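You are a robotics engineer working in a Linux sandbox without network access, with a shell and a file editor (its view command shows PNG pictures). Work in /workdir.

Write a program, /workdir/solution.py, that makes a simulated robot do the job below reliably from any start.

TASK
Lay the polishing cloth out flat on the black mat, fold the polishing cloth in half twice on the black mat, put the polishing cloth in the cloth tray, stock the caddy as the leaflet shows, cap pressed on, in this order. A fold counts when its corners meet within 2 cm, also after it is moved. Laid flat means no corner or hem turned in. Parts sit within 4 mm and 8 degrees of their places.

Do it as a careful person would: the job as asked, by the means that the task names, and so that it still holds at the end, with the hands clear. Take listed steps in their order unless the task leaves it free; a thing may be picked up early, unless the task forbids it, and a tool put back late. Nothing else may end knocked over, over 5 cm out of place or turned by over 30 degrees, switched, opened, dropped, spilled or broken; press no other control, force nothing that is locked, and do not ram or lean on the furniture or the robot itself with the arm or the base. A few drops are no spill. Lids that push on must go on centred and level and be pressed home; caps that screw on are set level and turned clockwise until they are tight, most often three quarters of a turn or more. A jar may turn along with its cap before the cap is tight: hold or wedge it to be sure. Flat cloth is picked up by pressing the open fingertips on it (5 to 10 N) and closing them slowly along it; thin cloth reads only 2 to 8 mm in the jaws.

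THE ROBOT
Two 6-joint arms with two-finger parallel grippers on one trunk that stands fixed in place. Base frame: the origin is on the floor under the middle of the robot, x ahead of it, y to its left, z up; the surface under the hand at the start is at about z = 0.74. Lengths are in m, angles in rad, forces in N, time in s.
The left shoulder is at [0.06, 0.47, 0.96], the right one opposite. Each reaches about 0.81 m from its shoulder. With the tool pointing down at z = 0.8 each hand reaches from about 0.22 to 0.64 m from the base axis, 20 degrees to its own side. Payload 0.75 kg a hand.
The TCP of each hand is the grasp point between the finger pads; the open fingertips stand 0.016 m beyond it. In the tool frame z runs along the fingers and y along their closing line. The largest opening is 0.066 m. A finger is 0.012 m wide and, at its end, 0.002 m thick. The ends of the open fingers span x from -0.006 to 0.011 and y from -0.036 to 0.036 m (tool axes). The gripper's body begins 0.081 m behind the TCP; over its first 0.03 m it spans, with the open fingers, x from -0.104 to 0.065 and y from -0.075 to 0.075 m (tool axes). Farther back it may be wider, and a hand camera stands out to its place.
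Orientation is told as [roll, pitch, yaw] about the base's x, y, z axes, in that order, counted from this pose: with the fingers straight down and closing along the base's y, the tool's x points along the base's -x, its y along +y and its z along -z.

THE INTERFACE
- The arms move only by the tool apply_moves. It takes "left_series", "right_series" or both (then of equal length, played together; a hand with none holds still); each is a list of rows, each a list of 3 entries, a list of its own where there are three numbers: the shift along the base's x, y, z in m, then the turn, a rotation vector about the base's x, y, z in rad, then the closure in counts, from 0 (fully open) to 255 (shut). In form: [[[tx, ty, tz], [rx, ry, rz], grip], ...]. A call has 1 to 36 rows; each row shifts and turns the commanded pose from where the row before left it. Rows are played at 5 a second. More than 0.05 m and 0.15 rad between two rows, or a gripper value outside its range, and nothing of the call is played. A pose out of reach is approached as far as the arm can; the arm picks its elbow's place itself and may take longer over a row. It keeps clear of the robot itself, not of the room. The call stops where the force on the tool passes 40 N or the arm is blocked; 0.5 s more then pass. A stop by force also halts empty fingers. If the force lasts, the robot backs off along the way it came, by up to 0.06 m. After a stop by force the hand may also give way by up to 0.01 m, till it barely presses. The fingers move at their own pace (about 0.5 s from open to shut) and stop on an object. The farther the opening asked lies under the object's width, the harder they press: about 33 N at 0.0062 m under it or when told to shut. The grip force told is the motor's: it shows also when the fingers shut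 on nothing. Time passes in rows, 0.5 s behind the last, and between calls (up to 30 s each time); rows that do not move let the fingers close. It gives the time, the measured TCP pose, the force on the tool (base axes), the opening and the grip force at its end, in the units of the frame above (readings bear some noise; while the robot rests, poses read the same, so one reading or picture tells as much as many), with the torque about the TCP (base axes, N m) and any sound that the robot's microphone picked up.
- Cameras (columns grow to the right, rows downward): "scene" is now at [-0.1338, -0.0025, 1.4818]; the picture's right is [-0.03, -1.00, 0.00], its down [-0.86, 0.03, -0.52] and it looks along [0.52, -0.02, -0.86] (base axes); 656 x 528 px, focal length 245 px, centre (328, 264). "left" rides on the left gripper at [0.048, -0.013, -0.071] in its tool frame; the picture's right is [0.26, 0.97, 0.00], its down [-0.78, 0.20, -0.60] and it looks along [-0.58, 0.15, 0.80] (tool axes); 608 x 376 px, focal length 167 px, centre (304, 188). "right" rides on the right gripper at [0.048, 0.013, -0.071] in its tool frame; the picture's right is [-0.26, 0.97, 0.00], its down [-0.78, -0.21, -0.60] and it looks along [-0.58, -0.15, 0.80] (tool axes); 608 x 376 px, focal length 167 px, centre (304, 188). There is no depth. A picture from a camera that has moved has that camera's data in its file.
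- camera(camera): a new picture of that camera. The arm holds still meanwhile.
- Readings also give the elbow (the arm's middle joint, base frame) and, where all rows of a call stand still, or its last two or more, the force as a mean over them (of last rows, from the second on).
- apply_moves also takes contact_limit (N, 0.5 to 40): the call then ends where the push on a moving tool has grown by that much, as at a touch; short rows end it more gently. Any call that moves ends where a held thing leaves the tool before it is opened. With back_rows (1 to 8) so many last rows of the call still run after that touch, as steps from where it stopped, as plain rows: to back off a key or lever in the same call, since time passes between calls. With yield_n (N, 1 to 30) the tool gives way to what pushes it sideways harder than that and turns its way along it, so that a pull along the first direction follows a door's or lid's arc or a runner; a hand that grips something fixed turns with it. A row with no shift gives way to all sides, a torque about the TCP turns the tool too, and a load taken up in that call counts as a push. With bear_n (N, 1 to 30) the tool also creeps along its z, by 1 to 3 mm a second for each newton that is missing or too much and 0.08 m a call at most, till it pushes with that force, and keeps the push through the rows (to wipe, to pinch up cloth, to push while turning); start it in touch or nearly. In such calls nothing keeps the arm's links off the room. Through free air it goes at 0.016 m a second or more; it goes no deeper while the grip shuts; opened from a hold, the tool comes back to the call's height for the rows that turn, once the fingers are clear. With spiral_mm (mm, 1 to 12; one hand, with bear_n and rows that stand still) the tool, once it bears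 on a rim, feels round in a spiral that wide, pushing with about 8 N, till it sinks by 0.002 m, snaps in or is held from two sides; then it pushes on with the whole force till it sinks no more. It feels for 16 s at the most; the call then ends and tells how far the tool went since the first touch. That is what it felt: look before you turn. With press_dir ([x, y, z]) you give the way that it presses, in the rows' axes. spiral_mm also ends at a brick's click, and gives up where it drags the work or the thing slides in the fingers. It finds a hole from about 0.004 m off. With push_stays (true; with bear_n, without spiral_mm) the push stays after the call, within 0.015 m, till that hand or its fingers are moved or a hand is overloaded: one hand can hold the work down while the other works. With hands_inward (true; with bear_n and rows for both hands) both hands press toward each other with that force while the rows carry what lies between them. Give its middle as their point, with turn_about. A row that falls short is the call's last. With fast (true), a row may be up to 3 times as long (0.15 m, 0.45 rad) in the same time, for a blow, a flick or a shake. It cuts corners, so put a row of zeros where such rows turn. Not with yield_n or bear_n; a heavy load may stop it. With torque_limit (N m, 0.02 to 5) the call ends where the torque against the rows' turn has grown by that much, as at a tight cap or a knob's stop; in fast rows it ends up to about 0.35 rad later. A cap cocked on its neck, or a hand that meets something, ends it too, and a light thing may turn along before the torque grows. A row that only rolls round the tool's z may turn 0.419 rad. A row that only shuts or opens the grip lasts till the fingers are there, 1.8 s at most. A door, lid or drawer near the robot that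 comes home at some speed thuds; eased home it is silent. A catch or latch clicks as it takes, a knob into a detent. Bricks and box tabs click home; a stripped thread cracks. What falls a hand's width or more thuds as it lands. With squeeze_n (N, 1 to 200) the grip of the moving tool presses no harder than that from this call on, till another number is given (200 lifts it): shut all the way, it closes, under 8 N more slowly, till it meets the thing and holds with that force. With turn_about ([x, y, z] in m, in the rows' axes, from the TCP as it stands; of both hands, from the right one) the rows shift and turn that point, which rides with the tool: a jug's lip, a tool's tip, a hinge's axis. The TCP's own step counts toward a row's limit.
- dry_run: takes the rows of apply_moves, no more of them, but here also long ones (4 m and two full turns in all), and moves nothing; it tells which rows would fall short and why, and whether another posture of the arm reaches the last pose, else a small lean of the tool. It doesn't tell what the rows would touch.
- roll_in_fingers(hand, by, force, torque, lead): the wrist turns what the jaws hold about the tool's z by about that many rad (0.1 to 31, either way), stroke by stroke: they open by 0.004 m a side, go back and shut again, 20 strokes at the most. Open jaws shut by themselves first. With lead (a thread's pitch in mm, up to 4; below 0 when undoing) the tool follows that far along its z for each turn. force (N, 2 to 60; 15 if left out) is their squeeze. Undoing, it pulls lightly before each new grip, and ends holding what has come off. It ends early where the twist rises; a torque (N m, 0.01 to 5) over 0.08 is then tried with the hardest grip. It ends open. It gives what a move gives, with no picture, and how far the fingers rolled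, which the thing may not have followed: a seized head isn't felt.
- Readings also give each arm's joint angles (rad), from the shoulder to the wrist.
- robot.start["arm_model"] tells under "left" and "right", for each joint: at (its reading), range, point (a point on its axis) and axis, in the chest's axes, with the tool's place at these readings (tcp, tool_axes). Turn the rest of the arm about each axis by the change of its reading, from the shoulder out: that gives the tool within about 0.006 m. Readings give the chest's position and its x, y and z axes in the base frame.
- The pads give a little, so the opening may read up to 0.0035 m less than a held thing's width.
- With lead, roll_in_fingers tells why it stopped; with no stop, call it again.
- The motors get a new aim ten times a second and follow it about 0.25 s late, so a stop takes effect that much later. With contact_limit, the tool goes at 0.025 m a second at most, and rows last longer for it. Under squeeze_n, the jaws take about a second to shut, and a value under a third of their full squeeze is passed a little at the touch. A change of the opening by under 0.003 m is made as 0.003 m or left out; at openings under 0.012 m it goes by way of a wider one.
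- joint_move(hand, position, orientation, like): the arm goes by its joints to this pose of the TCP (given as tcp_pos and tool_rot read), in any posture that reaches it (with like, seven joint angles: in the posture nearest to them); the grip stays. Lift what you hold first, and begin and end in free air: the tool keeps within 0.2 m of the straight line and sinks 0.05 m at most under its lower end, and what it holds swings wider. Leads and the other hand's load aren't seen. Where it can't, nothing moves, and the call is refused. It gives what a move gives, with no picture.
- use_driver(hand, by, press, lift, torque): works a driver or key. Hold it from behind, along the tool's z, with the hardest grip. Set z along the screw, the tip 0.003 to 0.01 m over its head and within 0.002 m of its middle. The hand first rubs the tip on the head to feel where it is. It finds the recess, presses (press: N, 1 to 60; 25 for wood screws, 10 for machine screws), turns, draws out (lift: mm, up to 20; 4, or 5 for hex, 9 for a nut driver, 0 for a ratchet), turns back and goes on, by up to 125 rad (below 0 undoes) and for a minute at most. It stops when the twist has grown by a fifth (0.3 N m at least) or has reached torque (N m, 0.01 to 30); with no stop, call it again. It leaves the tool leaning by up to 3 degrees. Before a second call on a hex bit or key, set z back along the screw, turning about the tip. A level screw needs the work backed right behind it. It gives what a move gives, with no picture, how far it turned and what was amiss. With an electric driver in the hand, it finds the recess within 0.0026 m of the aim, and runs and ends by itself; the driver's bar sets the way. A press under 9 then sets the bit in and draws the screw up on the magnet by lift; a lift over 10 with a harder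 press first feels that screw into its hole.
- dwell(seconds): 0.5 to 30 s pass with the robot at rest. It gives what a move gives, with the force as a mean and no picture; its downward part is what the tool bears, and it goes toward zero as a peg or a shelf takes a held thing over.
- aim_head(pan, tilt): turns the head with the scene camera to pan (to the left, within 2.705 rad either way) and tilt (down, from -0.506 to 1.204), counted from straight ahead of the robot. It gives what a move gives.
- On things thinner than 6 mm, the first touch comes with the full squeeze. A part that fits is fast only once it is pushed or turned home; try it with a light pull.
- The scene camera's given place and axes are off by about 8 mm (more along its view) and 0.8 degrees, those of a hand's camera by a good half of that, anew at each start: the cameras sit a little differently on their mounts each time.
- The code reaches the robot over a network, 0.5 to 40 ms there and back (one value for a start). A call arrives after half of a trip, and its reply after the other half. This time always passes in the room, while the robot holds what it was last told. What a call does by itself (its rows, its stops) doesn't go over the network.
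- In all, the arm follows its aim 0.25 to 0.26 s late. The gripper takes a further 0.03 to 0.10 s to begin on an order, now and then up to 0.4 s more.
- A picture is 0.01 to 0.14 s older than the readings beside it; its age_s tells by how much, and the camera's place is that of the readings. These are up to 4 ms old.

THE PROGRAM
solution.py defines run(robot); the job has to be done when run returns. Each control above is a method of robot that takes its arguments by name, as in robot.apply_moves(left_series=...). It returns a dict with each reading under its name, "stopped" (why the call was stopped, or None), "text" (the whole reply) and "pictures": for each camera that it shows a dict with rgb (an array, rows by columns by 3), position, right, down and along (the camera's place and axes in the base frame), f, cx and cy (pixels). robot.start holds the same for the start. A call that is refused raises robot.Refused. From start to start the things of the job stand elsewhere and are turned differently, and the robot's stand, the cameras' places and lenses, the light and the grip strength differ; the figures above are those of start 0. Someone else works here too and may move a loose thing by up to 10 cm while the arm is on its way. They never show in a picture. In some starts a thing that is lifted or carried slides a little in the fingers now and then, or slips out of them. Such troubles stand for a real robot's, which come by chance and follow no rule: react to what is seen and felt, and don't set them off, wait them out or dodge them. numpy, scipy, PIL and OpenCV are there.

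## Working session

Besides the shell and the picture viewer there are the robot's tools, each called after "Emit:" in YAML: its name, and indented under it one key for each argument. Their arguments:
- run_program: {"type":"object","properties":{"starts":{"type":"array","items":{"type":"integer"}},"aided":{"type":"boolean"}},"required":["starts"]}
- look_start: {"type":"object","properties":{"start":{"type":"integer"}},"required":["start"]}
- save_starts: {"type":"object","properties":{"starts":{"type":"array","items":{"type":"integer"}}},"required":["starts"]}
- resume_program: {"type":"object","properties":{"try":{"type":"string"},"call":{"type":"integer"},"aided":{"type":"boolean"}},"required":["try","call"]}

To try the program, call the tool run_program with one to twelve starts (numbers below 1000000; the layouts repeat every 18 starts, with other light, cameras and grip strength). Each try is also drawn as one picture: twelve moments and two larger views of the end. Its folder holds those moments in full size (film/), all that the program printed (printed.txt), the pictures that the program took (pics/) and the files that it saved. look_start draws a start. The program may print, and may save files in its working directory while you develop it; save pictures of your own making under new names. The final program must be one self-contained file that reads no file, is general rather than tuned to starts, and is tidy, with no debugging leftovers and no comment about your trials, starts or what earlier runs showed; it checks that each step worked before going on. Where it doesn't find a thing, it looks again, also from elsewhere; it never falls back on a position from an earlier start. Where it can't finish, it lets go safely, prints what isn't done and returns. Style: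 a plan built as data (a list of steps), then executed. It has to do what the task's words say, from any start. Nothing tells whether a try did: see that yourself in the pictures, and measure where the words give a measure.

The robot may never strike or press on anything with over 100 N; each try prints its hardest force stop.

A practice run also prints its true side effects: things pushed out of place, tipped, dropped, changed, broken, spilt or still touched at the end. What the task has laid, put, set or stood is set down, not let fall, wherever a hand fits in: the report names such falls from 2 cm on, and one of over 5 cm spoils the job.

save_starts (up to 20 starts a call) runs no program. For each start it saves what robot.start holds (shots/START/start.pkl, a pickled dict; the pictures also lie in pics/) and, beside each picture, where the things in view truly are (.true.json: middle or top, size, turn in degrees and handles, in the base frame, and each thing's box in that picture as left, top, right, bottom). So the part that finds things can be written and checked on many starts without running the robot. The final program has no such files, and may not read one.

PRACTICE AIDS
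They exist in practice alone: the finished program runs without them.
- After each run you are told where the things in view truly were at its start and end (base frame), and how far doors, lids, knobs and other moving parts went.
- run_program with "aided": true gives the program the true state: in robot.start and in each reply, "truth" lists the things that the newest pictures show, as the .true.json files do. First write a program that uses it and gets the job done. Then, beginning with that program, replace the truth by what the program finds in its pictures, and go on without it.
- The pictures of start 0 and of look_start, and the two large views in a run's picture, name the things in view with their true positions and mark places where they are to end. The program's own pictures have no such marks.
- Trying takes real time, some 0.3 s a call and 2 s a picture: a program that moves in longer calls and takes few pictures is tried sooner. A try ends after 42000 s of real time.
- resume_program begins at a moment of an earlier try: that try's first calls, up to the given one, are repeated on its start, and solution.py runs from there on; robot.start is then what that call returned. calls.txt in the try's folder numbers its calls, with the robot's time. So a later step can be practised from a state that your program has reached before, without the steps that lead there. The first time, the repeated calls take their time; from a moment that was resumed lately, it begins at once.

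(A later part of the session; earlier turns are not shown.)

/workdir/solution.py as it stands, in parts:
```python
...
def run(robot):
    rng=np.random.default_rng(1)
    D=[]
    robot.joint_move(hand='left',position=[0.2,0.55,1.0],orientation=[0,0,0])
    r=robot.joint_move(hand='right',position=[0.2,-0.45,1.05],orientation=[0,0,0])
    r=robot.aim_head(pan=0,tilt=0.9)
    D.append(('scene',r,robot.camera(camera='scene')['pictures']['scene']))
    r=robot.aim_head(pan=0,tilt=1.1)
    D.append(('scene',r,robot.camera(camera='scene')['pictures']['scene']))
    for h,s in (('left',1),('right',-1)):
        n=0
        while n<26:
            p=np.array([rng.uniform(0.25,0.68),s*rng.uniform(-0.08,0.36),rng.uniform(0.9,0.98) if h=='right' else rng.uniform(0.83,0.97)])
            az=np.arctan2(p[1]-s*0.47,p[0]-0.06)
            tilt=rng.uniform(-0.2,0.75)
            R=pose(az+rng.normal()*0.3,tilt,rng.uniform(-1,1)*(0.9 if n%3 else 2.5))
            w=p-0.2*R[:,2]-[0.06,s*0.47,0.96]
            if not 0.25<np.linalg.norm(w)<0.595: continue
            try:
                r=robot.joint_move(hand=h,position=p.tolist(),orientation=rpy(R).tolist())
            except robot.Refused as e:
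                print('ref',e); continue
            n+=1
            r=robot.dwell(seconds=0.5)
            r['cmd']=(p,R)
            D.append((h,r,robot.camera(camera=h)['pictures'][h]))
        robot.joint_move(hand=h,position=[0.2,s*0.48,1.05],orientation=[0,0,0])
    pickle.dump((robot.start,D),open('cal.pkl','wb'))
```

```bash
cd /workdir; mkdir -p dev/src; cat > dev/src/00_base.py <<'EOF'
"""Fold the polishing cloth, put it in its tray and stock the cleaning caddy."""
import itertools
from dataclasses import dataclass

import cv2
import numpy as np
from scipy import ndimage
from scipy.optimize import least_squares
from scipy.spatial.transform import Rotation

TABLE = 0.74
MAT_TOP = TABLE + 0.002
MAT_SIDE = 0.42
UP = np.array([0.0, 0.0, 1.0])
HANDS = ("left", "right")


class Failed(Exception):
    """A step that did not work."""


# ---------------------------------------------------------------- geometry

def rot_z(a):
    c, s = np.cos(a), np.sin(a)
    return np.array([[c, -s, 0.0], [s, c, 0.0], [0.0, 0.0, 1.0]])


def rot_y(a):
    c, s = np.cos(a), np.sin(a)
    return np.array([[c, 0.0, s], [0.0, 1.0, 0.0], [-s, 0.0, c]])


def turn(vector):
    return cv2.Rodrigues(np.asarray(vector, float))[0]


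def turn_vector(matrix):
    return Rotation.from_matrix(matrix).as_rotvec()


def unit(v):
    v = np.asarray(v, float)
    return v / max(np.linalg.norm(v), 1e-12)


def wrap(a):
    return (a + np.pi) % (2 * np.pi) - np.pi


def bearing(v):
    return np.arctan2(v[1], v[0])


def heading(a):
    return np.array([np.cos(a), np.sin(a), 0.0])


def at_height(p, z):
    return np.array([p[0], p[1], z])


def apart(a, b):
    """Level distance of two places."""
    return float(np.hypot(a[0] - b[0], a[1] - b[1]))


FINGERS_DOWN = np.diag([-1.0, 1.0, -1.0])


def tool_axes(yaw, lean=0.0):
    """Fingers closing level, across the way `yaw`, and leaning that way by `lean`."""
    return rot_z(yaw) @ rot_y(-lean) @ FINGERS_DOWN


EOF
cat > dev/src/10_arm.py <<'EOF'
# ---------------------------------------------------------------- arms

UPPER_ARM = np.array([0.05955, 0.0, 0.3])
FOREARM = 0.3
HAND_LENGTH = 0.1997
JOINT_LOW = np.array([-3.0, -1.75, 0.36, -3.0, -1.75, -2.98])
JOINT_HIGH = np.array([3.0, 1.19, 3.04, 3.0, 2.12, 2.98])
JOINT_PLAY = np.array([2.0, 8.5, 6.0, 1.0, 2.0, 3.5]) * 1e-3
ARM_ERROR_SPREAD = np.r_[[0.008] * 3, [0.006] * 2, 0.015, 0.008, 0.008, [0.04] * 3,
                         [0.006] * 3, [0.006] * 3]
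NO_ERROR = np.zeros(len(ARM_ERROR_SPREAD))
OPENING = 0.066
FINGERTIP = np.array([0.0035, 0.0, 0.016])


def read_axes(angles):
    return Rotation.from_euler("xyz", angles).as_matrix() @ FINGERS_DOWN


def picture_axes(picture):
    u, _, v = np.linalg.svd(np.stack([picture["right"], picture["down"], picture["along"]], 1))
    return u @ v


class Arm:
    """Kinematics of one arm. `error` holds the shoulder's shift and tilt, the joints'
    offsets and the shift and turn of the camera's mount."""

    def __init__(self, name, start):
        self.name = name
        self.side = 1 if name == "left" else -1
        self.shoulder = np.add(start["chest position"], start["arm_model"][name]["point"][1])
        self.error = NO_ERROR
        self.lead = np.zeros(6)
        self.grip = 0
        self.read(start)
        picture = start["pictures"][name]
        place, axes = self.forward(self.joints, NO_ERROR)
        self.mount = axes.T @ (picture["position"] - place), axes.T @ picture_axes(picture)

    def read(self, reply):
        q, s = reply[self.name + "_joint angles"], -self.side
        self.joints = self.refine(np.array([s * q[0], q[1], q[3], s * q[4], q[5], s * q[6]]),
                                  reply[self.name + "_tcp_pos"],
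                                  read_axes(reply[self.name + "_tool_rot"]))
        self.width = reply[self.name + "_width"]
        self.force = np.array(reply[self.name + "_contact_force"])

    def refine(self, joints, place, axes):
        """Coarse joint readings, sharpened by the pose read with them."""
        def miss(q):
            p, r = self.forward(q, NO_ERROR)
            return np.r_[p - place, 0.2 * turn_vector(r @ axes.T)]
        now = miss(joints)
        slope = np.stack([(miss(joints + d) - now) / 1e-5 for d in 1e-5 * np.eye(6)], 1)
        return joints - np.linalg.solve(slope.T @ slope + 1e-3 * np.eye(6), slope.T @ now)

    def chain(self, joints, error=None):
        """Elbow, wrist and the tool's axes."""
        e = self.error if error is None else error
        q = joints + e[5:11]
        waist = turn([e[3], e[4], 0.0]) @ rot_z(q[0])
        elbow = self.shoulder + e[:3] + waist @ rot_y(q[1]) @ UPPER_ARM
        forearm = waist @ rot_y(q[1] + q[2])
        axes = forearm @ rot_z(q[3]) @ rot_y(q[4]) @ rot_z(q[5])
        return elbow, elbow + FOREARM * forearm[:, 2], axes

    def forward(self, joints, error=None):
        _, wrist, axes = self.chain(joints, error)
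        return wrist + HAND_LENGTH * axes[:, 2], axes

    def camera_pose(self, joints, error=None):
        e = self.error if error is None else error
        place, axes = self.forward(joints, e)
        return place + axes @ (self.mount[0] + e[11:14]), axes @ turn(e[14:17]) @ self.mount[1]

    def inverse(self, place, axes, near=None):
        """Joint readings for a true pose, the wrist unrolled or else nearest to `near`."""
        e = self.error
        base = turn([e[3], e[4], 0.0])
        wrist = base.T @ (place - HAND_LENGTH * axes[:, 2] - self.shoulder - e[:3])
        upper, span = np.linalg.norm(UPPER_ARM), np.linalg.norm(wrist)
        cosine = (span ** 2 - upper ** 2 - FOREARM ** 2) / (2 * upper * FOREARM)
        if abs(cosine) >= 1:
            return None
        bend, crook = np.arccos(cosine), np.arctan2(UPPER_ARM[0], UPPER_ARM[2])
        waist = bearing(wrist)
        lift = (np.arctan2(np.hypot(wrist[0], wrist[1]), wrist[2]) - crook
                - np.arctan2(FOREARM * np.sin(bend), upper + FOREARM * cosine))
        m = (base @ rot_z(waist) @ rot_y(lift + bend + crook)).T @ axes
        roll, pitch = np.arctan2(m[1, 2], m[0, 2]), np.arccos(np.clip(m[2, 2], -1, 1))
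        options = []
        for r, p in ((roll, pitch), (wrap(roll + np.pi), -pitch)):
            rest = (rot_z(r) @ rot_y(p)).T @ m
            options.append(np.array([waist, lift, bend + crook, r, p, bearing(rest[:, 0])]) - e[5:11])
        best = min(options, key=lambda q: abs(q[3] - (0.0 if near is None else near[3])))
        return best if (best > JOINT_LOW).all() and (best < JOINT_HIGH).all() else None

    @property
    def pose(self):
        return self.forward(self.joints)

    @property
    def place(self):
        return self.pose[0]

    def outward(self, place):
        return bearing(np.asarray(place)[:2] - self.shoulder[:2])


def closure(width):
    return int(round(np.clip(255 * (1 - width / OPENING), 0, 255)))


def blend(a, b, share):
    return a[0] + share * (b[0] - a[0]), turn(share * turn_vector(b[1] @ a[1].T)) @ a[1]


def steps_between(a, b, pace):
    """Rows needed from one pose to the next at `pace` metres a row."""
    spin = np.linalg.norm(turn_vector(b[1] @ a[1].T))
    return max(np.linalg.norm(b[0] - a[0]) / pace, spin / min(0.11, 6 * pace))


class Rig:
    """The robot, moved in true poses."""

    def __init__(self, robot):
        self.robot = robot
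        self.arms = {name: Arm(name, robot.start) for name in HANDS}
        self.left, self.right = self.arms["left"], self.arms["right"]
        self.scene_error = np.zeros(6)

    def call(self, control, **arguments):
        try:
            reply = getattr(self.robot, control)(**arguments)
        except self.robot.Refused as refusal:
            raise Failed(f"the robot refused a move ({refusal})") from None
        for arm in self.arms.values():
            arm.read(reply)
        return reply

    def rows(self, arm, path):
        """Rows along a joint path, led by the joints' friction."""
        rows, before = [], arm.joints
        aim = arm.forward(before + arm.lead, NO_ERROR)
        for joints in path:
            arm.lead = np.clip(arm.lead + 8 * (joints - before), -JOINT_PLAY, JOINT_PLAY)
            place, axes = arm.forward(joints + arm.lead, NO_ERROR)
            shift, spin = place - aim[0], turn_vector(axes @ aim[1].T)
            share = min(1.0, 0.0495 / (np.linalg.norm(shift) + 1e-9),
                        0.148 / (np.linalg.norm(spin) + 1e-9))
            rows.append([(share * shift).tolist(), (share * spin).tolist(), arm.grip])
            aim, before = (aim[0] + share * shift, turn(share * spin) @ aim[1]), joints
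        return rows

    def play(self, paths, **options):
        """Runs joint paths of equal length; tells why they were stopped, if they were."""
        series = {arm.name + "_series": self.rows(arm, path) for arm, path in paths.items()}
        for first in range(0, len(next(iter(series.values()))), 36):
            part = {name: rows[first:first + 36] for name, rows in series.items()}
            stopped = self.call("apply_moves", **part, **options)["stopped"]
            if stopped:
                return stopped
        return None

    def follow(self, routes, pace=0.025, **options):
        """Straight lines through each arm's poses, the arms keeping in step."""
        poses = {arm: [arm.pose] + list(route) for arm, route in routes.items()}
        paths = {arm: [arm.joints] for arm in routes}
        for leg in range(len(next(iter(routes.values())))):
            count = max(steps_between(p[leg], p[leg + 1], pace) for p in poses.values())
            count = max(1, int(np.ceil(count - 0.05)))
            for (arm, p), k in itertools.product(poses.items(), range(1, count + 1)):
                joints = arm.inverse(*blend(p[leg], p[leg + 1], k / count), near=paths[arm][-1])
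                if joints is None and k == count:
                    raise Failed(f"a place is out of the {arm.name} arm's reach")
                paths[arm].append(paths[arm][-1] if joints is None else joints)
        return self.play({arm: path[1:] for arm, path in paths.items()}, **options)

    def settle(self, goals, within=0.001, tries=4):
        """Corrects what the soft joints have left undone."""
        for _ in range(tries):
            off = {arm: [goal] for arm, goal in goals.items()
                   if steps_between(arm.pose, goal, within / 1.0) > 1 + 0.3}
            if not off or self.follow(off):
                break

    def swing(self, goals, pace=0.04):
        """Goes by the joints, through free air."""
        ends = {}
        for arm, goal in goals.items():
            ends[arm] = arm.inverse(*goal)
            if ends[arm] is None:
                raise Failed(f"a place is out of the {arm.name} arm's reach")
        count = 1
        for arm, end in ends.items():
            poses = [arm.forward(q) for q in np.linspace(arm.joints, end, 9)]
            longest = max(steps_between(a, b, pace) for a, b in zip(poses, poses[1:]))
            count = max(count, int(np.ceil(8 * longest)))
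        return self.play({arm: np.linspace(arm.joints, end, count + 1)[1:] for arm, end in ends.items()})

    def stand(self, closures, **options):
        """Rows that only work the fingers."""
        series = {}
        for arm, values in closures.items():
            series[arm.name + "_series"] = [[[0, 0, 0], [0, 0, 0], int(v)] for v in values]
            arm.grip = int(values[-1])
        return self.call("apply_moves", **series, **options)

    def open_to(self, arms, width):
        self.stand({arm: [closure(width)] * 2 for arm in arms})

    def look(self, arm=None):
        """A picture from a hand's camera, or else from the head's."""
        name = arm.name if arm else "scene"
        picture = self.robot.camera(camera=name)["pictures"][name]
        return View(self, arm, picture)


EOF
cat > dev/src/20_calib.py <<'EOF'
# ---------------------------------------------------------------- cameras

class View:
    """A picture with the true place of its camera."""

    def __init__(self, rig, arm, picture):
        self.rig, self.arm = rig, arm
        self.rgb = np.asarray(picture["rgb"])
        self.f, self.centre = picture["f"], np.array([picture["cx"], picture["cy"]]) - 0.5
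        self.given = np.asarray(picture["position"], float), picture_axes(picture)
        if arm:
            axes = self.given[1] @ arm.mount[1].T
            self.joints = arm.refine(arm.joints, self.given[0] - axes @ arm.mount[0], axes)
            self.width = arm.width
        self.place, self.axes = self.pose()

    def pose(self, error=None):
        if self.arm:
            return self.arm.camera_pose(self.joints, error)
        e = self.rig.scene_error if error is None else error
        return self.given[0] + e[:3], turn(e[3:]) @ self.given[1]

    def pixels(self, points):
        c = (np.asarray(points) - self.place) @ self.axes
        return self.centre + self.f * c[..., :2] / np.maximum(c[..., 2:], 1e-3)

    def rays(self, pixels):
        c = (np.asarray(pixels, float) - self.centre) / self.f
        return np.concatenate([c, np.ones_like(c[..., :1])], -1) @ self.axes.T

    def on_level(self, pixels, z):
        d = self.rays(pixels)
        return self.place + d * (z - self.place[2]) / np.minimum(d[..., 2:], -1e-3)

    def shows(self, pixels, margin=2):
        size = np.array(self.rgb.shape[1::-1])
        return ((pixels >= margin) & (pixels < size - 1 - margin)).all(-1)


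def sample(image, pixels):
    return ndimage.map_coordinates(image, [pixels[..., 1], pixels[..., 0]], order=1, mode="nearest")


def edge_points(channel, strength, blur=1.0):
    """Places of steepest rise, finer than a pixel, with the way of the rise."""
    smooth = cv2.GaussianBlur(channel.astype(np.float32), (0, 0), blur)
    slope = np.dstack([cv2.Sobel(smooth, cv2.CV_32F, 1, 0), cv2.Sobel(smooth, cv2.CV_32F, 0, 1)]) / 8
    size = np.linalg.norm(slope, axis=2)
    v, u = np.nonzero(size[4:-4, 4:-4] > strength)
    v, u = v + 4, u + 4
    points, normals, peak = np.c_[u, v].astype(float), slope[v, u] / size[v, u, None], size[v, u]
    before, after = sample(size, points - normals), sample(size, points + normals)
    points += normals * (0.5 * (before - after) / np.minimum(before - 2 * peak + after, -1e-6))[:, None]
    keep = (peak > before) & (peak >= after)
    return points[keep], normals[keep]


def colours_at(rgb, pixels):
    smooth = cv2.GaussianBlur(rgb.astype(np.float32), (0, 0), 0.8)
    return np.stack([sample(smooth[..., k], pixels) for k in range(3)], -1)


def is_green(c):
    return (c[..., 1] > 1.22 * c[..., 0]) & (c[..., 1] > 1.15 * c[..., 2])


def table_outline(view, hidden=None):
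    """Where the green top ends: pixels, the way into the green, and whether it meets the mat."""
    rgb = view.rgb.astype(np.float32)
    points, normals = edge_points(rgb[..., 1] - rgb[..., 0], 3.0)
    inner, outer = colours_at(rgb, points + 3 * normals), colours_at(rgb, points - 3 * normals)
    keep = is_green(inner) & (outer[:, 1] < 1.15 * outer[:, 0])
    if hidden is not None:
        keep &= sample(hidden.astype(np.float32), points) < 0.5
    dark = (outer.max(1) < 0.95 * inner[:, 1]) & (outer[:, 2] > 0.72 * outer[:, 0])
    return points[keep], normals[keep], dark[keep]


class Room:
    """The mat and the table's edges: x, y, yaw of the mat; near, far, right, left, yaw of the top."""

    def __init__(self, numbers):
        self.numbers = np.array(numbers, float)
        x, y, self.mat_yaw, self.near, self.far, self.right, self.left, yaw = self.numbers
        self.mat = np.array([x, y, MAT_TOP])
        square = np.array([[-1, -1, 0], [1, -1, 0], [1, 1, 0], [-1, 1, 0]]) * MAT_SIDE / 2
        self.mat_corners = self.mat + square @ rot_z(self.mat_yaw).T
        self.top_corners = np.array([[self.near, self.right, TABLE], [self.near, self.left, TABLE],
                                     [self.far, self.left, TABLE], [self.far, self.right, TABLE]]) @ rot_z(yaw).T

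    def edges(self):
        rings = self.mat_corners, self.top_corners
        return np.concatenate(rings), np.concatenate([np.roll(r, -1, 0) for r in rings])

    def mat_margin(self, points):
        """How far inside the mat's edge the points lie."""
        local = (np.asarray(points)[..., :2] - self.mat[:2]) @ rot_z(self.mat_yaw)[:2, :2]
        return MAT_SIDE / 2 - np.abs(local).max(-1)


def edge_planes(room, pose):
    """The room's edges as the camera sees them: both ends, and the plane through them."""
    a, b = ((ends - pose[0]) @ pose[1] for ends in room.edges())
    planes = np.cross(a, b)
    return a, b, planes / np.hypot(planes[:, 0], planes[:, 1])[:, None]


def match_edges(view, outline, room, pose, gate):
    """Pairs outline points with the room's edges: their rays, the edges' numbers, their weights."""
    points, normals, dark = outline
    rays = np.c_[points - view.centre, np.full(len(points), view.f)]
    a, b, planes = edge_planes(room, pose)
    fits = ((rays @ np.cross(planes, a).T > 0) & (rays @ np.cross(b, planes).T > 0)
            & (normals @ planes[:, :2].T > 0.95))
    fits[:, :4] &= dark[:, None]
    miss = np.where(fits, np.abs(rays @ planes.T), np.inf)
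    keep = miss.min(1) < gate
    edge, miss = miss.argmin(1)[keep], miss.min(1)[keep]
    crowd = np.maximum(np.bincount(edge, minlength=8)[edge] / 40, 1)
    return rays[keep], edge, 1 / np.sqrt(crowd * (1 + (3 * miss / gate) ** 2))


def rough_room(view):
    """First idea of the mat and the table from the head's picture."""
    points, normals, dark = table_outline(view)
    places = view.on_level(points, TABLE)
    ways = view.on_level(points + normals, TABLE) - places
    ways /= np.linalg.norm(ways, axis=1, keepdims=True)

    def line(axis, sign, chosen):
        values = places[chosen & (sign * ways[:, axis] > 0.8) & (np.abs(places).max(1) < 1.5), axis]
        if len(values) < 20:
            raise Failed("the table's edges are not in view")
        return values[np.argmax([(np.abs(values - v) < 0.012).sum() for v in values])]

    every = np.ones(len(points), bool)
    near, right, left = line(0, 1, places[:, 0] < 0.4), line(1, 1, ~dark), line(1, -1, places[:, 1] > 0.3)
    far = line(0, -1, every & (places[:, 0] > 0.8))
    rim = dark & (places[:, 0] > near + 0.012) & (places[:, 1] > right + 0.03) & (places[:, 1] < left - 0.03)
    best = None
    for yaw in np.radians(np.arange(-44, 46, 2)):
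        local, local_ways = places[rim] @ rot_z(yaw), ways[rim] @ rot_z(yaw)
        middle, votes = np.zeros(3), 0
        for axis in (0, 1):
            along = np.abs(local_ways[:, axis]) > 0.9
            guesses = local[along, axis] - np.sign(local_ways[along, axis]) * MAT_SIDE / 2
            if len(guesses):
                support = (np.abs(guesses[:, None] - guesses) < 0.005).sum(1)
                middle[axis], votes = guesses[support.argmax()], votes + support.max()
        if best is None or votes > best[0]:
            best = votes, rot_z(yaw) @ middle, yaw
    if best[0] < 80:
        raise Failed("the mat is not in view")
    return Room([best[1][0], best[1][1], best[2], near, far, right, left, 0.0])


def adjust(rig, room, views, outlines, gates):
    """Fits the cameras' and arms' errors and the room to the edges in all the pictures."""
    spans = {None: slice(8, 14), rig.left: slice(14, 31), rig.right: slice(31, 48)}
    state = np.r_[room.numbers, rig.scene_error, rig.left.error, rig.right.error]
    prior = np.r_[room.numbers, np.zeros(40)]
    spread = np.r_[[0.05] * 8, [0.008] * 3, [0.014] * 3, ARM_ERROR_SPREAD, ARM_ERROR_SPREAD]
    for gate in gates:
        normal, pull = np.diag(spread ** -2.0), (prior - state) / spread ** 2
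        found = {}
        for view, outline in zip(views, outlines):
            span = spans[view.arm]
            rays, edge, weight = match_edges(view, outline, Room(state[:8]), view.pose(state[span]), gate)
            weight = weight * min(1.0, 4 / gate)

            def miss(s):
                return weight * np.einsum("ij,ij->i", rays, edge_planes(Room(s[:8]), view.pose(s[span]))[2][edge])

            now, free = miss(state), np.r_[0:8, span]
            slope = np.stack([(miss(state + d) - now) / 1e-6 for d in 1e-6 * np.eye(48)[free]], 1)
            normal[np.ix_(free, free)] += slope.T @ slope
            pull[free] -= slope.T @ now
            found.setdefault(view.arm, []).append(len(edge) / max(len(outline[0]), 1))
        state = state + np.linalg.solve(normal, pull)
    rig.scene_error, rig.left.error, rig.right.error = (state[span] for span in spans.values())
    for view in views:
        view.place, view.axes = view.pose()
    return Room(state[:8]), {arm: float(np.mean(shares)) for arm, shares in found.items()}


def finger_shadow(views):
    """Pixels that are dark in all of a hand's pictures."""
    brightest = np.max([cv2.blur(view.rgb[..., 1], (3, 3)) for view in views], 0)
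    return cv2.dilate((brightest < 0.45 * np.percentile(brightest, 75)).astype(np.uint8), np.ones((7, 7))) > 0


EOF
cat > dev/build.py <<'EOF'
import sys,glob
src=''.join(open(f).read() for f in sorted(glob.glob('/workdir/dev/src/*.py')))
open('/workdir/dev/lib.py','w').write(src)
if len(sys.argv)>1:
    extra=''.join('\n\n'+open('/workdir/dev/'+a).read() for a in sys.argv[1:] if a!='final')
    open('/workdir/solution.py','w').write(src.rstrip('\n')+'\n'+extra)
EOF
python3 dev/build.py
cat > dev/t1.py <<'EOF'
import sys,pickle,time;sys.path.insert(0,'dev')
from lib import *
np.set_printoptions(precision=4,suppress=True,linewidth=170)
class Fake: pass
for st in (0,20,35):
    S,D=pickle.load(open(f'runs/004_start{st}/cal.pkl','rb'))
    rb=Fake();rb.start=S
    res=[]
    for sel in (range(26),range(0,8),range(8,16),range(16,24)):
        rig=Rig(rb);views=[View(rig,None,D[0][2])];outl=[table_outline(views[0])]
        t=time.time()
        room=rough_room(views[0]);r0=room.numbers
        for h in HANDS:
            vs=[]
            for k,(hh,r,p) in enumerate([d for d in D if d[0]==h]):
                if k in sel: rig.arms[h].read(r);vs.append(View(rig,rig.arms[h],p))
            hid=finger_shadow(vs)
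            views+=vs;outl+=[table_outline(v,hid) for v in vs]
        room,sh=adjust(rig,room,views,outl,(30,25,20,14,10,6,4,3,2,2,1.5))
        print(st,room.numbers,list(sh.values()),'%.1fs'%(time.time()-t))
        P=[]
        for hh,r,p in D[2:]:
            a=rig.arms[hh];a.read(r);pp,R=a.pose
            P.append(np.r_[rot_z(-room.mat_yaw)@(pp-room.mat),turn_vector(rot_z(-room.mat_yaw)@R@read_axes(r[hh+'_tool_rot']).T)])
        res.append(np.array(P))
        if len(res)>1:
            d=res[-1]-res[0];print('     tcp diff mm rms',(np.sqrt((d[:26,:3]**2).mean(0))*1e3).round(1),(np.sqrt((d[26:,:3]**2).mean(0))*1e3).round(1),'deg',np.degrees(np.abs(d[:,3:]).max()).round(2))
        else: print('  rough',r0,'\n  ',rig.left.error*1e3,'\n  ',rig.right.error*1e3)
EOF
python3 dev/t1.py
```

```text
0 [ 0.4607 -0.0487  0.006   0.2209  0.9987 -0.6471  0.546   0.0056] [0.5887380593262946, 0.47059837415019196, 0.5581700791186928] 2.5s
  rough [ 0.4555 -0.0706  0.      0.2235  0.9846 -0.6708  0.514   0.    ] 
   [  2.2606  -3.8088   1.6555   4.8341  -2.3542 -16.3501   3.3085  -0.4663  73.4212  -1.123   -3.4247   8.0014  -4.1466  -1.3489   0.0632   2.3365   0.0171] 
   [ -0.4442  -2.2647   1.4386   1.0096  -3.6162   8.5282   3.775   -0.7745  -2.5633 -46.759    2.919   -0.2728   1.4562  -5.8008  -8.7046  -5.1169  -0.0092]
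0 [ 0.4605 -0.0493  0.0062  0.2205  0.9986 -0.6492  0.545   0.0062] [0.5887380593262946, 0.5126896040243013, 0.5386995869849449] 0.8s
     tcp diff mm rms [0.2 0.4 0.2] [0.1 0.3 0.8] deg 0.09
0 [ 0.4609 -0.049   0.0056  0.221   0.9991 -0.6485  0.5446  0.0071] [0.5887380593262946, 0.4886143815964976, 0.5737185862387336] 0.8s
     tcp diff mm rms [0.3 0.4 0.2] [0.2 0.2 0. ] deg 0.08
0 [ 0.4607 -0.0486  0.0057  0.2212  0.9987 -0.6467  0.5461  0.0055] [0.5887380593262946, 0.4373554952853084, 0.5574484284289382] 0.8s
     tcp diff mm rms [0.2 0.2 0.4] [0.2 0.1 0.5] deg 0.07
20 [ 0.4574 -0.0469  0.0043  0.2178  0.9952 -0.645   0.5485  0.0043] [0.5676197836166924, 0.4848303211485583, 0.5927009486361899] 2.5s
  rough [ 0.4525 -0.0264  0.      0.2262  0.98   -0.6028  0.5653  0.    ] 
   [ 6.4818  2.48    1.2662  1.1675  3.6419  4.7979 -5.2367  2.953  -3.845  28.1254  5.9705 -7.0379  1.7725  4.286   0.7747 -0.8003  0.141 ] 
   [ -1.9639   0.764    0.8267   0.2007   4.8504   7.9534  -5.7362  -1.635  -11.2002 -33.6086  19.2541  -4.7246  -1.1057   3.1241  -4.5495  -0.4364   0.4262]
20 [ 0.4573 -0.047   0.0045  0.2174  0.9951 -0.6457  0.5492  0.0042] [0.5452086553323029, 0.5297866735895674, 0.5815811363482629] 0.8s
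     tcp diff mm rms [0.2 0.3 0.7] [0.1 0.1 0.4] deg 0.05
20 [ 0.4573 -0.047   0.0047  0.2176  0.9951 -0.6466  0.5469  0.0057] [0.5633693972179289, 0.5024667592559453, 0.6226284661883683] 0.8s
     tcp diff mm rms [0.3 0.3 0.7] [0.2 0.2 0.5] deg 0.11
20 [ 0.4574 -0.0464  0.0041  0.2178  0.9953 -0.6439  0.5499  0.0043] [0.5738021638330757, 0.42909710614490904, 0.583794997246396] 0.8s
     tcp diff mm rms [0.1 0.2 0.7] [0.2 0.2 0.2] deg 0.13
35 [ 0.4526 -0.0466  0.0041  0.2131  0.9907 -0.6441  0.5489  0.0039] [0.5919583023082651, 0.49060324291947244, 0.5674094116539401] 2.5s
  rough [ 0.4541 -0.0437  0.      0.2169  1.0002 -0.6407  0.5718  0.    ] 
   [ -6.1317   1.5964   0.8033   1.467    9.9246   1.8958  -9.4573  -1.2104   6.086   -8.3925 -35.5417   7.7502  -4.9152  -1.2333   2.0629  -3.7126  -0.6615] 
   [ 1.0831 -0.42    1.0977  1.1358 -2.9652 -2.3352  2.9115 -0.2523 22.3234  9.5367 24.5237  1.0843 -1.6432  2.8082 -4.0838 -1.605   0.6455]
35 [ 0.4527 -0.0466  0.0041  0.2127  0.991  -0.6454  0.5496  0.0044] [0.5867460908413998, 0.5332121575457891, 0.5743238103611263] 0.8s
     tcp diff mm rms [0.1 0.1 0.1] [0.2 0.2 0.4] deg 0.06
35 [ 0.4528 -0.0469  0.0041  0.213   0.9909 -0.6457  0.5474  0.0052] [0.5804169769173492, 0.520197131236076, 0.5905888283693795] 0.8s
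     tcp diff mm rms [0.2 0.2 0.7] [0.2 0.1 0.1] deg 0.09
35 [ 0.4527 -0.0469  0.0036  0.2136  0.9904 -0.6455  0.5481  0.005 ] [0.5953090096798213, 0.4259135212122153, 0.5537620272402913] 0.8s
     tcp diff mm rms [0.3 0.1 0.2] [0.1 0.2 0.1] deg 0.08
```

```bash
cd /workdir
cat > dev/src/25_survey.py <<'EOF'
# ---------------------------------------------------------------- the job's state

# For the left hand, mirrored for the right: x, y, z, yaw from outward, lean, spin.
SURVEY_POSES = (
    (0.36, 0.16, 0.98, -0.1, -0.25, 0.0),
    (0.33, 0.15, 0.93, -0.2, 0.35, 1.0),
    (0.44, 0.13, 0.93, 0.5, 0.10, 2.1),
    (0.53, 0.17, 0.95, -0.7, 0.30, 0.6),
    (0.55, 0.30, 0.94, 0.1, 0.00, -0.9),
    (0.47, 0.20, 0.92, -0.1, 0.45, -2.1),
    (0.38, 0.33, 0.95, -0.8, 0.20, -0.3),
    (0.30, 0.22, 0.96, 0.6, 0.15, -0.7),
)


class Job:
    """The rig and what is known of the room and the things."""

    def __init__(self, robot):
        self.rig = Rig(robot)
        self.room = None

    def rest_pose(self, arm):
        return np.array([0.2, arm.side * 0.44, 1.03]), tool_axes(-arm.side * 0.2)

    def park(self, *arms):
        """Lifts the hands and takes them out of the head's view of the table."""
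        arms = arms or self.rig.arms.values()
        away = [arm for arm in arms if np.linalg.norm(arm.place - self.rest_pose(arm)[0]) > 0.04]
        low = {arm: [(at_height(arm.place, 0.92), arm.pose[1])] for arm in away if arm.place[2] < 0.89}
        if low:
            self.rig.follow(low, 0.035)
        if away:
            self.rig.swing({arm: self.rest_pose(arm) for arm in away})

    def overview(self):
        self.park()
        return self.rig.look()


def survey(job):
    """Calibrates cameras and arms on the edges of the mat and the table."""
    rig = job.rig
    rig.call("aim_head", pan=0.0, tilt=0.95)
    scene = job.overview()
    room = rough_room(scene)
    room, _ = adjust(rig, room, [scene], [table_outline(scene)], (10, 6, 4))
    taken = {arm: [] for arm in rig.arms.values()}
    for x, y, z, yaw, lean, spin in SURVEY_POSES:
        goals = {}
        for arm in taken:
            place = np.array([x, arm.side * y, z])
            axes = tool_axes(arm.outward(place) + arm.side * yaw, lean) @ rot_z(arm.side * spin)
            goals[arm] = place, axes
        rig.swing(goals)
        rig.call("dwell", seconds=0.5)
        for arm, views in taken.items():
            views.append(rig.look(arm))
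    views, outlines = [scene], [table_outline(scene)]
    for own in taken.values():
        hidden = finger_shadow(own)
        views += own
        outlines += [table_outline(view, hidden) for view in own]
    job.room, shares = adjust(rig, room, views, outlines, (30, 25, 20, 14, 10, 6, 4, 3, 2, 2, 1.5))
    if min(shares.values()) < 0.25:
        raise Failed("the pictures of the mat and the table do not agree")


EOF
cat > dev/dbg.py <<'EOF'
import pickle, time, os
np.set_printoptions(precision=4, suppress=True, linewidth=170)
TRUTH = {}
NCALL = [0]
def note_truth(r):
    for t in r.get('truth') or []:
        TRUTH[t['name'] + ('*' if 'top' in t else '')] = t
class Spy:
    def __init__(self, robot):
        self.robot, self.start, self.Refused = robot, robot.start, robot.Refused
        note_truth(robot.start)
    def __getattr__(self, name):
        def f(**kw):
            r = getattr(self.robot, name)(**kw)
            NCALL[0] += 1
            note_truth(r)
            if r.get('stopped'): print('   [call %d stopped: %s]' % (NCALL[0], str(r['stopped'])[:150]))
            return r
        return f
def mine(job, p):
    m = TRUTH['black mat*']['top']
    return job.room.mat + (np.asarray(p) - m) @ rot_z(job.room.mat_yaw).T
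def cloth_truth(job, tag=''):
    t = TRUTH['polishing cloth']
    c = mine(job, t['own_corners'])
    print(tag, 'call', NCALL[0], 'open', t['lies_open'], 'top', t['top_z'], 'corners', np.round(c, 3).tolist(), 'clock %.0f' % (time.time() - T0))
    return c
def save_state(job):
    r = job.rig
    d = {k: v for k, v in vars(job).items() if k not in ('rig', 'room')}
    pickle.dump((job.room.numbers, r.scene_error, {h: (a.error, a.mount, a.lead, a.grip) for h, a in r.arms.items()}, TRUTH, NCALL[0]), open('state%d.pkl' % NCALL[0], 'wb'))
def load_state(robot, path):
    room, se, arms, tr, NCALL[0] = pickle.load(open(path, 'rb'))
    TRUTH.update(tr)
    rb = Spy(robot)
    st = dict(pickle.load(open('/workdir/shots/0/start.pkl', 'rb')))
    real = rb.start
    rb.start = st
    job = Job(rb)
    job.room, job.rig.scene_error = Room(room), se
    for h, a in job.rig.arms.items():
        a.error, a.mount, a.lead, a.grip = arms[h]
        if 'left_width' in real: a.read(real)
    job.rig.call('dwell', seconds=0.5)
    return job
T0 = time.time()
EOF
cat > dev/x3.py <<'EOF'
def tip_pose(tip, axes):
    return tip - axes @ FINGERTIP, axes
def pinch(rig, grasps, opening=0.04, force=7):
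    for arm in grasps: arm.grip = closure(opening)
    rig.swing({a: tip_pose(p + 0.09 * UP, r) for a, (p, r) in grasps.items()})
    g = {a: tip_pose(p + 0.008 * UP, r) for a, (p, r) in grasps.items()}
    rig.follow({a: [x] for a, x in g.items()}, 0.015)
    for i in range(4):
        print(' err', [((a.place - g[a][0]) * 1e3).round(1) for a in g], [a.width for a in g])
        rig.settle(g, tries=1)
    c = closure(opening)
    r = rig.stand({a: [c] * 6 + list(np.linspace(c, 255, 9)[1:]) + [255] * 2 for a in grasps}, bear_n=force, press_dir=[0, 0, -1])
    print(' pinched', r['stopped'], [(a.width, a.force, (a.place + a.pose[1] @ FINGERTIP - grasps[a][0]) * 1e3) for a in grasps], r['t'])
def run(robot):
    job = Job(Spy(robot)); rig = job.rig; L, R = rig.left, rig.right
    survey(job); save_state(job)
    print(job.room.numbers)
    job.overview(); c = cloth_truth(job)
    if TRUTH['polishing cloth']['lies_open'] > 0.9:
        mid = (c[1] + c[2]) / 2; inward = unit(at_height(c[3] - c[2], 0))
        p = at_height(mid + 0.025 * inward, MAT_TOP)
        axes = tool_axes(bearing(inward) - np.pi / 2)
        pinch(rig, {L: (p, axes)})
        rig.look(L)
        rig.follow({L: [tip_pose(p + 0.02 * UP, axes)]}, 0.01)
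        rig.look(L); rig.look(); cloth_truth(job, 'lifted'); print(L.width)
        q = np.array([0.41, -0.12, MAT_TOP + 0.015]); axes = turn([-0.65, 0, 0]) @ tool_axes(0)
        rig.follow({L: [tip_pose(q, axes)]}, 0.015)
        rig.look(); cloth_truth(job, 'dragged'); print(L.width)
        rig.follow({L: [tip_pose(q - 0.008 * UP, axes)]}, 0.015)
        rig.open_to([L], 0.03)
        job.overview(); cloth_truth(job, 'done')
    else:
        pr = at_height(c[1] + [0.015, 0.015, 0], MAT_TOP); pl = at_height(c[2] + [-0.012, 0.012, 0], MAT_TOP + 0.004)
        ar = tool_axes(R.outward(pr), 0.7); al = tool_axes(0)
        pinch(rig, {L: (pl, al), R: (pr, ar)})
        rig.look(L); rig.look(R)
        rig.follow({L: [tip_pose(pl + 0.12 * UP, al)], R: [tip_pose(pr + 0.12 * UP, ar)]}, 0.02)
        rig.look(); cloth_truth(job, 'lifted'); print(L.width, R.width)
        al = tool_axes(0, 0.4); ar = tool_axes(1.0, 0.4)
        rig.follow({L: [tip_pose(np.array([.45, .2, 1.04]), al), tip_pose(np.array([.36, .115, 1.06]), al)], R: [tip_pose(np.array([.28, 0.03, 1.04]), tool_axes(1.2, .5)), tip_pose(np.array([.36, -.155, 1.06]), ar)]}, 0.02)
        rig.look(); cloth_truth(job, 'hung'); print(L.width, R.width)
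        rig.follow({L: [tip_pose(np.array([x, .115, z]), al) for x, z in ((.28, 1.03), (.40, .88), (.55, .755))], R: [tip_pose(np.array([x, -.155, z]), ar) for x, z in ((.28, 1.03), (.40, .88), (.55, .755))]}, 0.02)
        rig.look(); cloth_truth(job, 'laid'); print(L.width, R.width)
        rig.open_to([L, R], 0.03)
        job.overview(); cloth_truth(job, 'done')
EOF
python3 dev/build.py dbg.py x3.py
```

```text
(no output)
```

Emit:
run_program:
  starts: [0,6]
  aided: true

```text
start 0: the program crashed; ended at 45 s after 38 calls; force stops 0; side effects: none; picture: runs/005_start0/film.png
truly, at the start (base frame, m): polishing cloth middle [0.363, 0.294, 0.754], its own corners [[0.311, 0.366, 0.741], [0.277, 0.201, 0.745], [0.458, 0.208, 0.755], [0.456, 0.375, 0.741]], 37% lying open; black mat top [0.455, -0.05, 0.742], turned -90.0 degrees; cloth tray top [0.365, -0.395, 0.744], turned -90.0 degrees; cleaning caddy middle [0.516, 0.227, 0.757], turned -81.0 degrees; dropper bottle middle [0.533, -0.288, 0.78], turned 96.0 degrees; dust blower middle [0.644, -0.338, 0.797], turned 45.0 degrees; swab tube middle [0.545, -0.378, 0.78], turned -37.0 degrees; dropper cap middle [0.367, -0.574, 0.75], turned 5.0 degrees; cloth tray middle [0.365, -0.395, 0.752], turned -90.0 degrees
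truly, at the end (base frame, m): polishing cloth middle [0.363, 0.294, 0.754], its own corners [[0.311, 0.366, 0.741], [0.277, 0.201, 0.745], [0.458, 0.208, 0.755], [0.456, 0.375, 0.741]], 37% lying open; black mat top [0.455, -0.05, 0.742], turned -90.0 degrees; cleaning caddy middle [0.516, 0.227, 0.757], turned -81.0 degrees; dropper bottle middle [0.533, -0.288, 0.78], turned 96.0 degrees; dust blower middle [0.644, -0.338, 0.797], turned 45.0 degrees; swab tube middle [0.545, -0.378, 0.78], turned -37.0 degrees; dropper cap middle [0.367, -0.574, 0.75], turned 5.0 degrees; leaflet middle [0.833, 0.037, 0.873], turned -92.0 degrees
[ 0.4606 -0.0483  0.0066  0.2212  0.9988 -0.648   0.5463  0.0066]
 call 37 open 0.37 top 0.78 corners [[0.314, 0.367, 0.741], [0.281, 0.201, 0.745], [0.462, 0.21, 0.755], [0.459, 0.377, 0.741]] clock 30
Traceback (most recent call last):
  File "solution.py", line 638, in run
    pinch(rig, {L: (pl, al), R: (pr, ar)})
    ~~~~~^^^^^^^^^^^^^^^^^^^^^^^^^^^^^^^^^
  File "solution.py", line 609, in pinch
    rig.follow({a: [x] for a, x in g.items()}, 0.015)
    ~~~~~~~~~~^^^^^^^^^^^^^^^^^^^^^^^^^^^^^^^^^^^^^^^
  File "solution.py", line 252, in follow
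    raise Failed(f"a place is out of the {arm.name} arm's reach")
<run_path>.Failed: a place is out of the right arm's reach

start 6: the program ran to its end; ended at 68 s after 53 calls; force stops 0; side effects: none; picture: runs/005_start6/film.png
truly, at the start (base frame, m): polishing cloth middle [0.333, 0.284, 0.739], its own corners [[0.195, 0.444, 0.712], [0.194, 0.141, 0.707], [0.476, 0.131, 0.744], [0.481, 0.433, 0.741]], 100% lying open; black mat top [0.455, -0.05, 0.742], turned -90.0 degrees; cloth tray top [0.365, -0.395, 0.744], turned -90.0 degrees; cleaning caddy middle [0.591, 0.314, 0.756], turned 40.0 degrees; dropper bottle middle [0.611, -0.399, 0.78], turned -141.0 degrees; dust blower middle [0.501, -0.579, 0.797], turned -57.0 degrees; swab tube middle [0.602, -0.299, 0.78], turned -66.0 degrees; dropper cap middle [0.647, -0.464, 0.75], turned -48.0 degrees; cloth tray middle [0.365, -0.395, 0.752], turned -90.0 degrees
truly, at the end (base frame, m): polishing cloth middle [0.374, -0.006, 0.743], its own corners [[0.191, 0.116, 0.732], [0.258, -0.179, 0.743], [0.538, -0.127, 0.745], [0.488, 0.171, 0.742]], 100% lying open; black mat top [0.455, -0.05, 0.742], turned -90.0 degrees; cloth tray top [0.365, -0.395, 0.744], turned -90.0 degrees; cleaning caddy middle [0.591, 0.314, 0.756], turned 40.0 degrees; dropper bottle middle [0.611, -0.399, 0.78], turned -141.0 degrees; dust blower middle [0.501, -0.579, 0.797], turned -57.0 degrees; swab tube middle [0.602, -0.299, 0.78], turned -66.0 degrees; dropper cap middle [0.647, -0.464, 0.75], turned -48.0 degrees; cloth tray middle [0.365, -0.395, 0.752], turned -90.0 degrees
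[ 0.4538 -0.0469  0.002   0.2148  0.992  -0.6447  0.5487  0.002 ]
 call 37 open 1.0 top 0.744 corners [[0.193, 0.447, 0.712], [0.192, 0.144, 0.707], [0.474, 0.134, 0.744], [0.479, 0.436, 0.741]] clock 29
 err [array([1.5, 0.3, 0.7])] [0.0402]
 err [array([-1.7,  0.9, -2.4])] [0.0402]
 err [array([-1. ,  0.3, -0.1])] [0.0402]
 err [array([-1. ,  0.3, -0.1])] [0.0402]
 pinched None [(0.0023, array([-0.4,  0.8,  8.9]), array([ 6.2013, -8.1449,  2.2202]))] 54.9
lifted call 46 open 0.88 top 0.763 corners [[0.195, 0.429, 0.706], [0.204, 0.126, 0.713], [0.441, 0.124, 0.748], [0.474, 0.422, 0.741]] clock 66
0.0023
dragged call 48 open 0.99 top 0.769 corners [[0.188, 0.123, 0.732], [0.26, -0.171, 0.743], [0.534, -0.12, 0.748], [0.484, 0.178, 0.741]] clock 80
0.0023
done call 53 open 1.0 top 0.756 corners [[0.19, 0.119, 0.732], [0.257, -0.176, 0.743], [0.537, -0.124, 0.745], [0.486, 0.174, 0.742]] clock 89
```

```bash
cd /workdir; cat > dev/sheet.py <<'EOF'
import sys,glob,cv2,numpy as np,os,json
# usage: sheet.py rundir first [last] [cols] : contact sheet of the program's pictures (scene cropped)
d=sys.argv[1];lo=int(sys.argv[2]);hi=int(sys.argv[3]) if len(sys.argv)>3 else 10**6;cols=int(sys.argv[4]) if len(sys.argv)>4 else 3
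only=sys.argv[5] if len(sys.argv)>5 else ''
fs=[f for f in sorted(glob.glob(f'/workdir/runs/{d}/pics/*.png'),key=lambda f:int(os.path.basename(f).split('_')[0])) if lo<=int(os.path.basename(f).split('_')[0])<=hi and only in os.path.basename(f)]
ims=[]
W,H=(608,376) if cols<=3 else (456,282)
for f in fs:
    im=cv2.imread(f)
    if 'scene' in f:
        j=json.load(open(f[:-3]+'json'));s=j['f']/245
        c=np.array([0.47,-0.03,0.8])-j['position'];z=c@j['along'];u=int(328+j['f']*(c@j['right'])/z);v=int(264+j['f']*(c@j['down'])/z)
        w,h=int(165*s),int(102*s);im=im[max(v-h,0):v+h,max(u-w,0):u+w]
    else: im=np.ascontiguousarray(im[::-1,::-1])
    im=cv2.resize(im,(W,H),interpolation=cv2.INTER_CUBIC)
    cv2.putText(im,os.path.basename(f)[:-4],(4,16),0,0.55,(0,0,255),2);ims.append(im)
while len(ims)%cols: ims.append(np.zeros((H,W,3),np.uint8))
cv2.imwrite('/workdir/v/a.png',np.vstack([np.hstack(ims[i:i+cols]) for i in range(0,len(ims),cols)]));print(len(fs))
EOF
python3 dev/sheet.py 005_start6 37
```

```text
8
```

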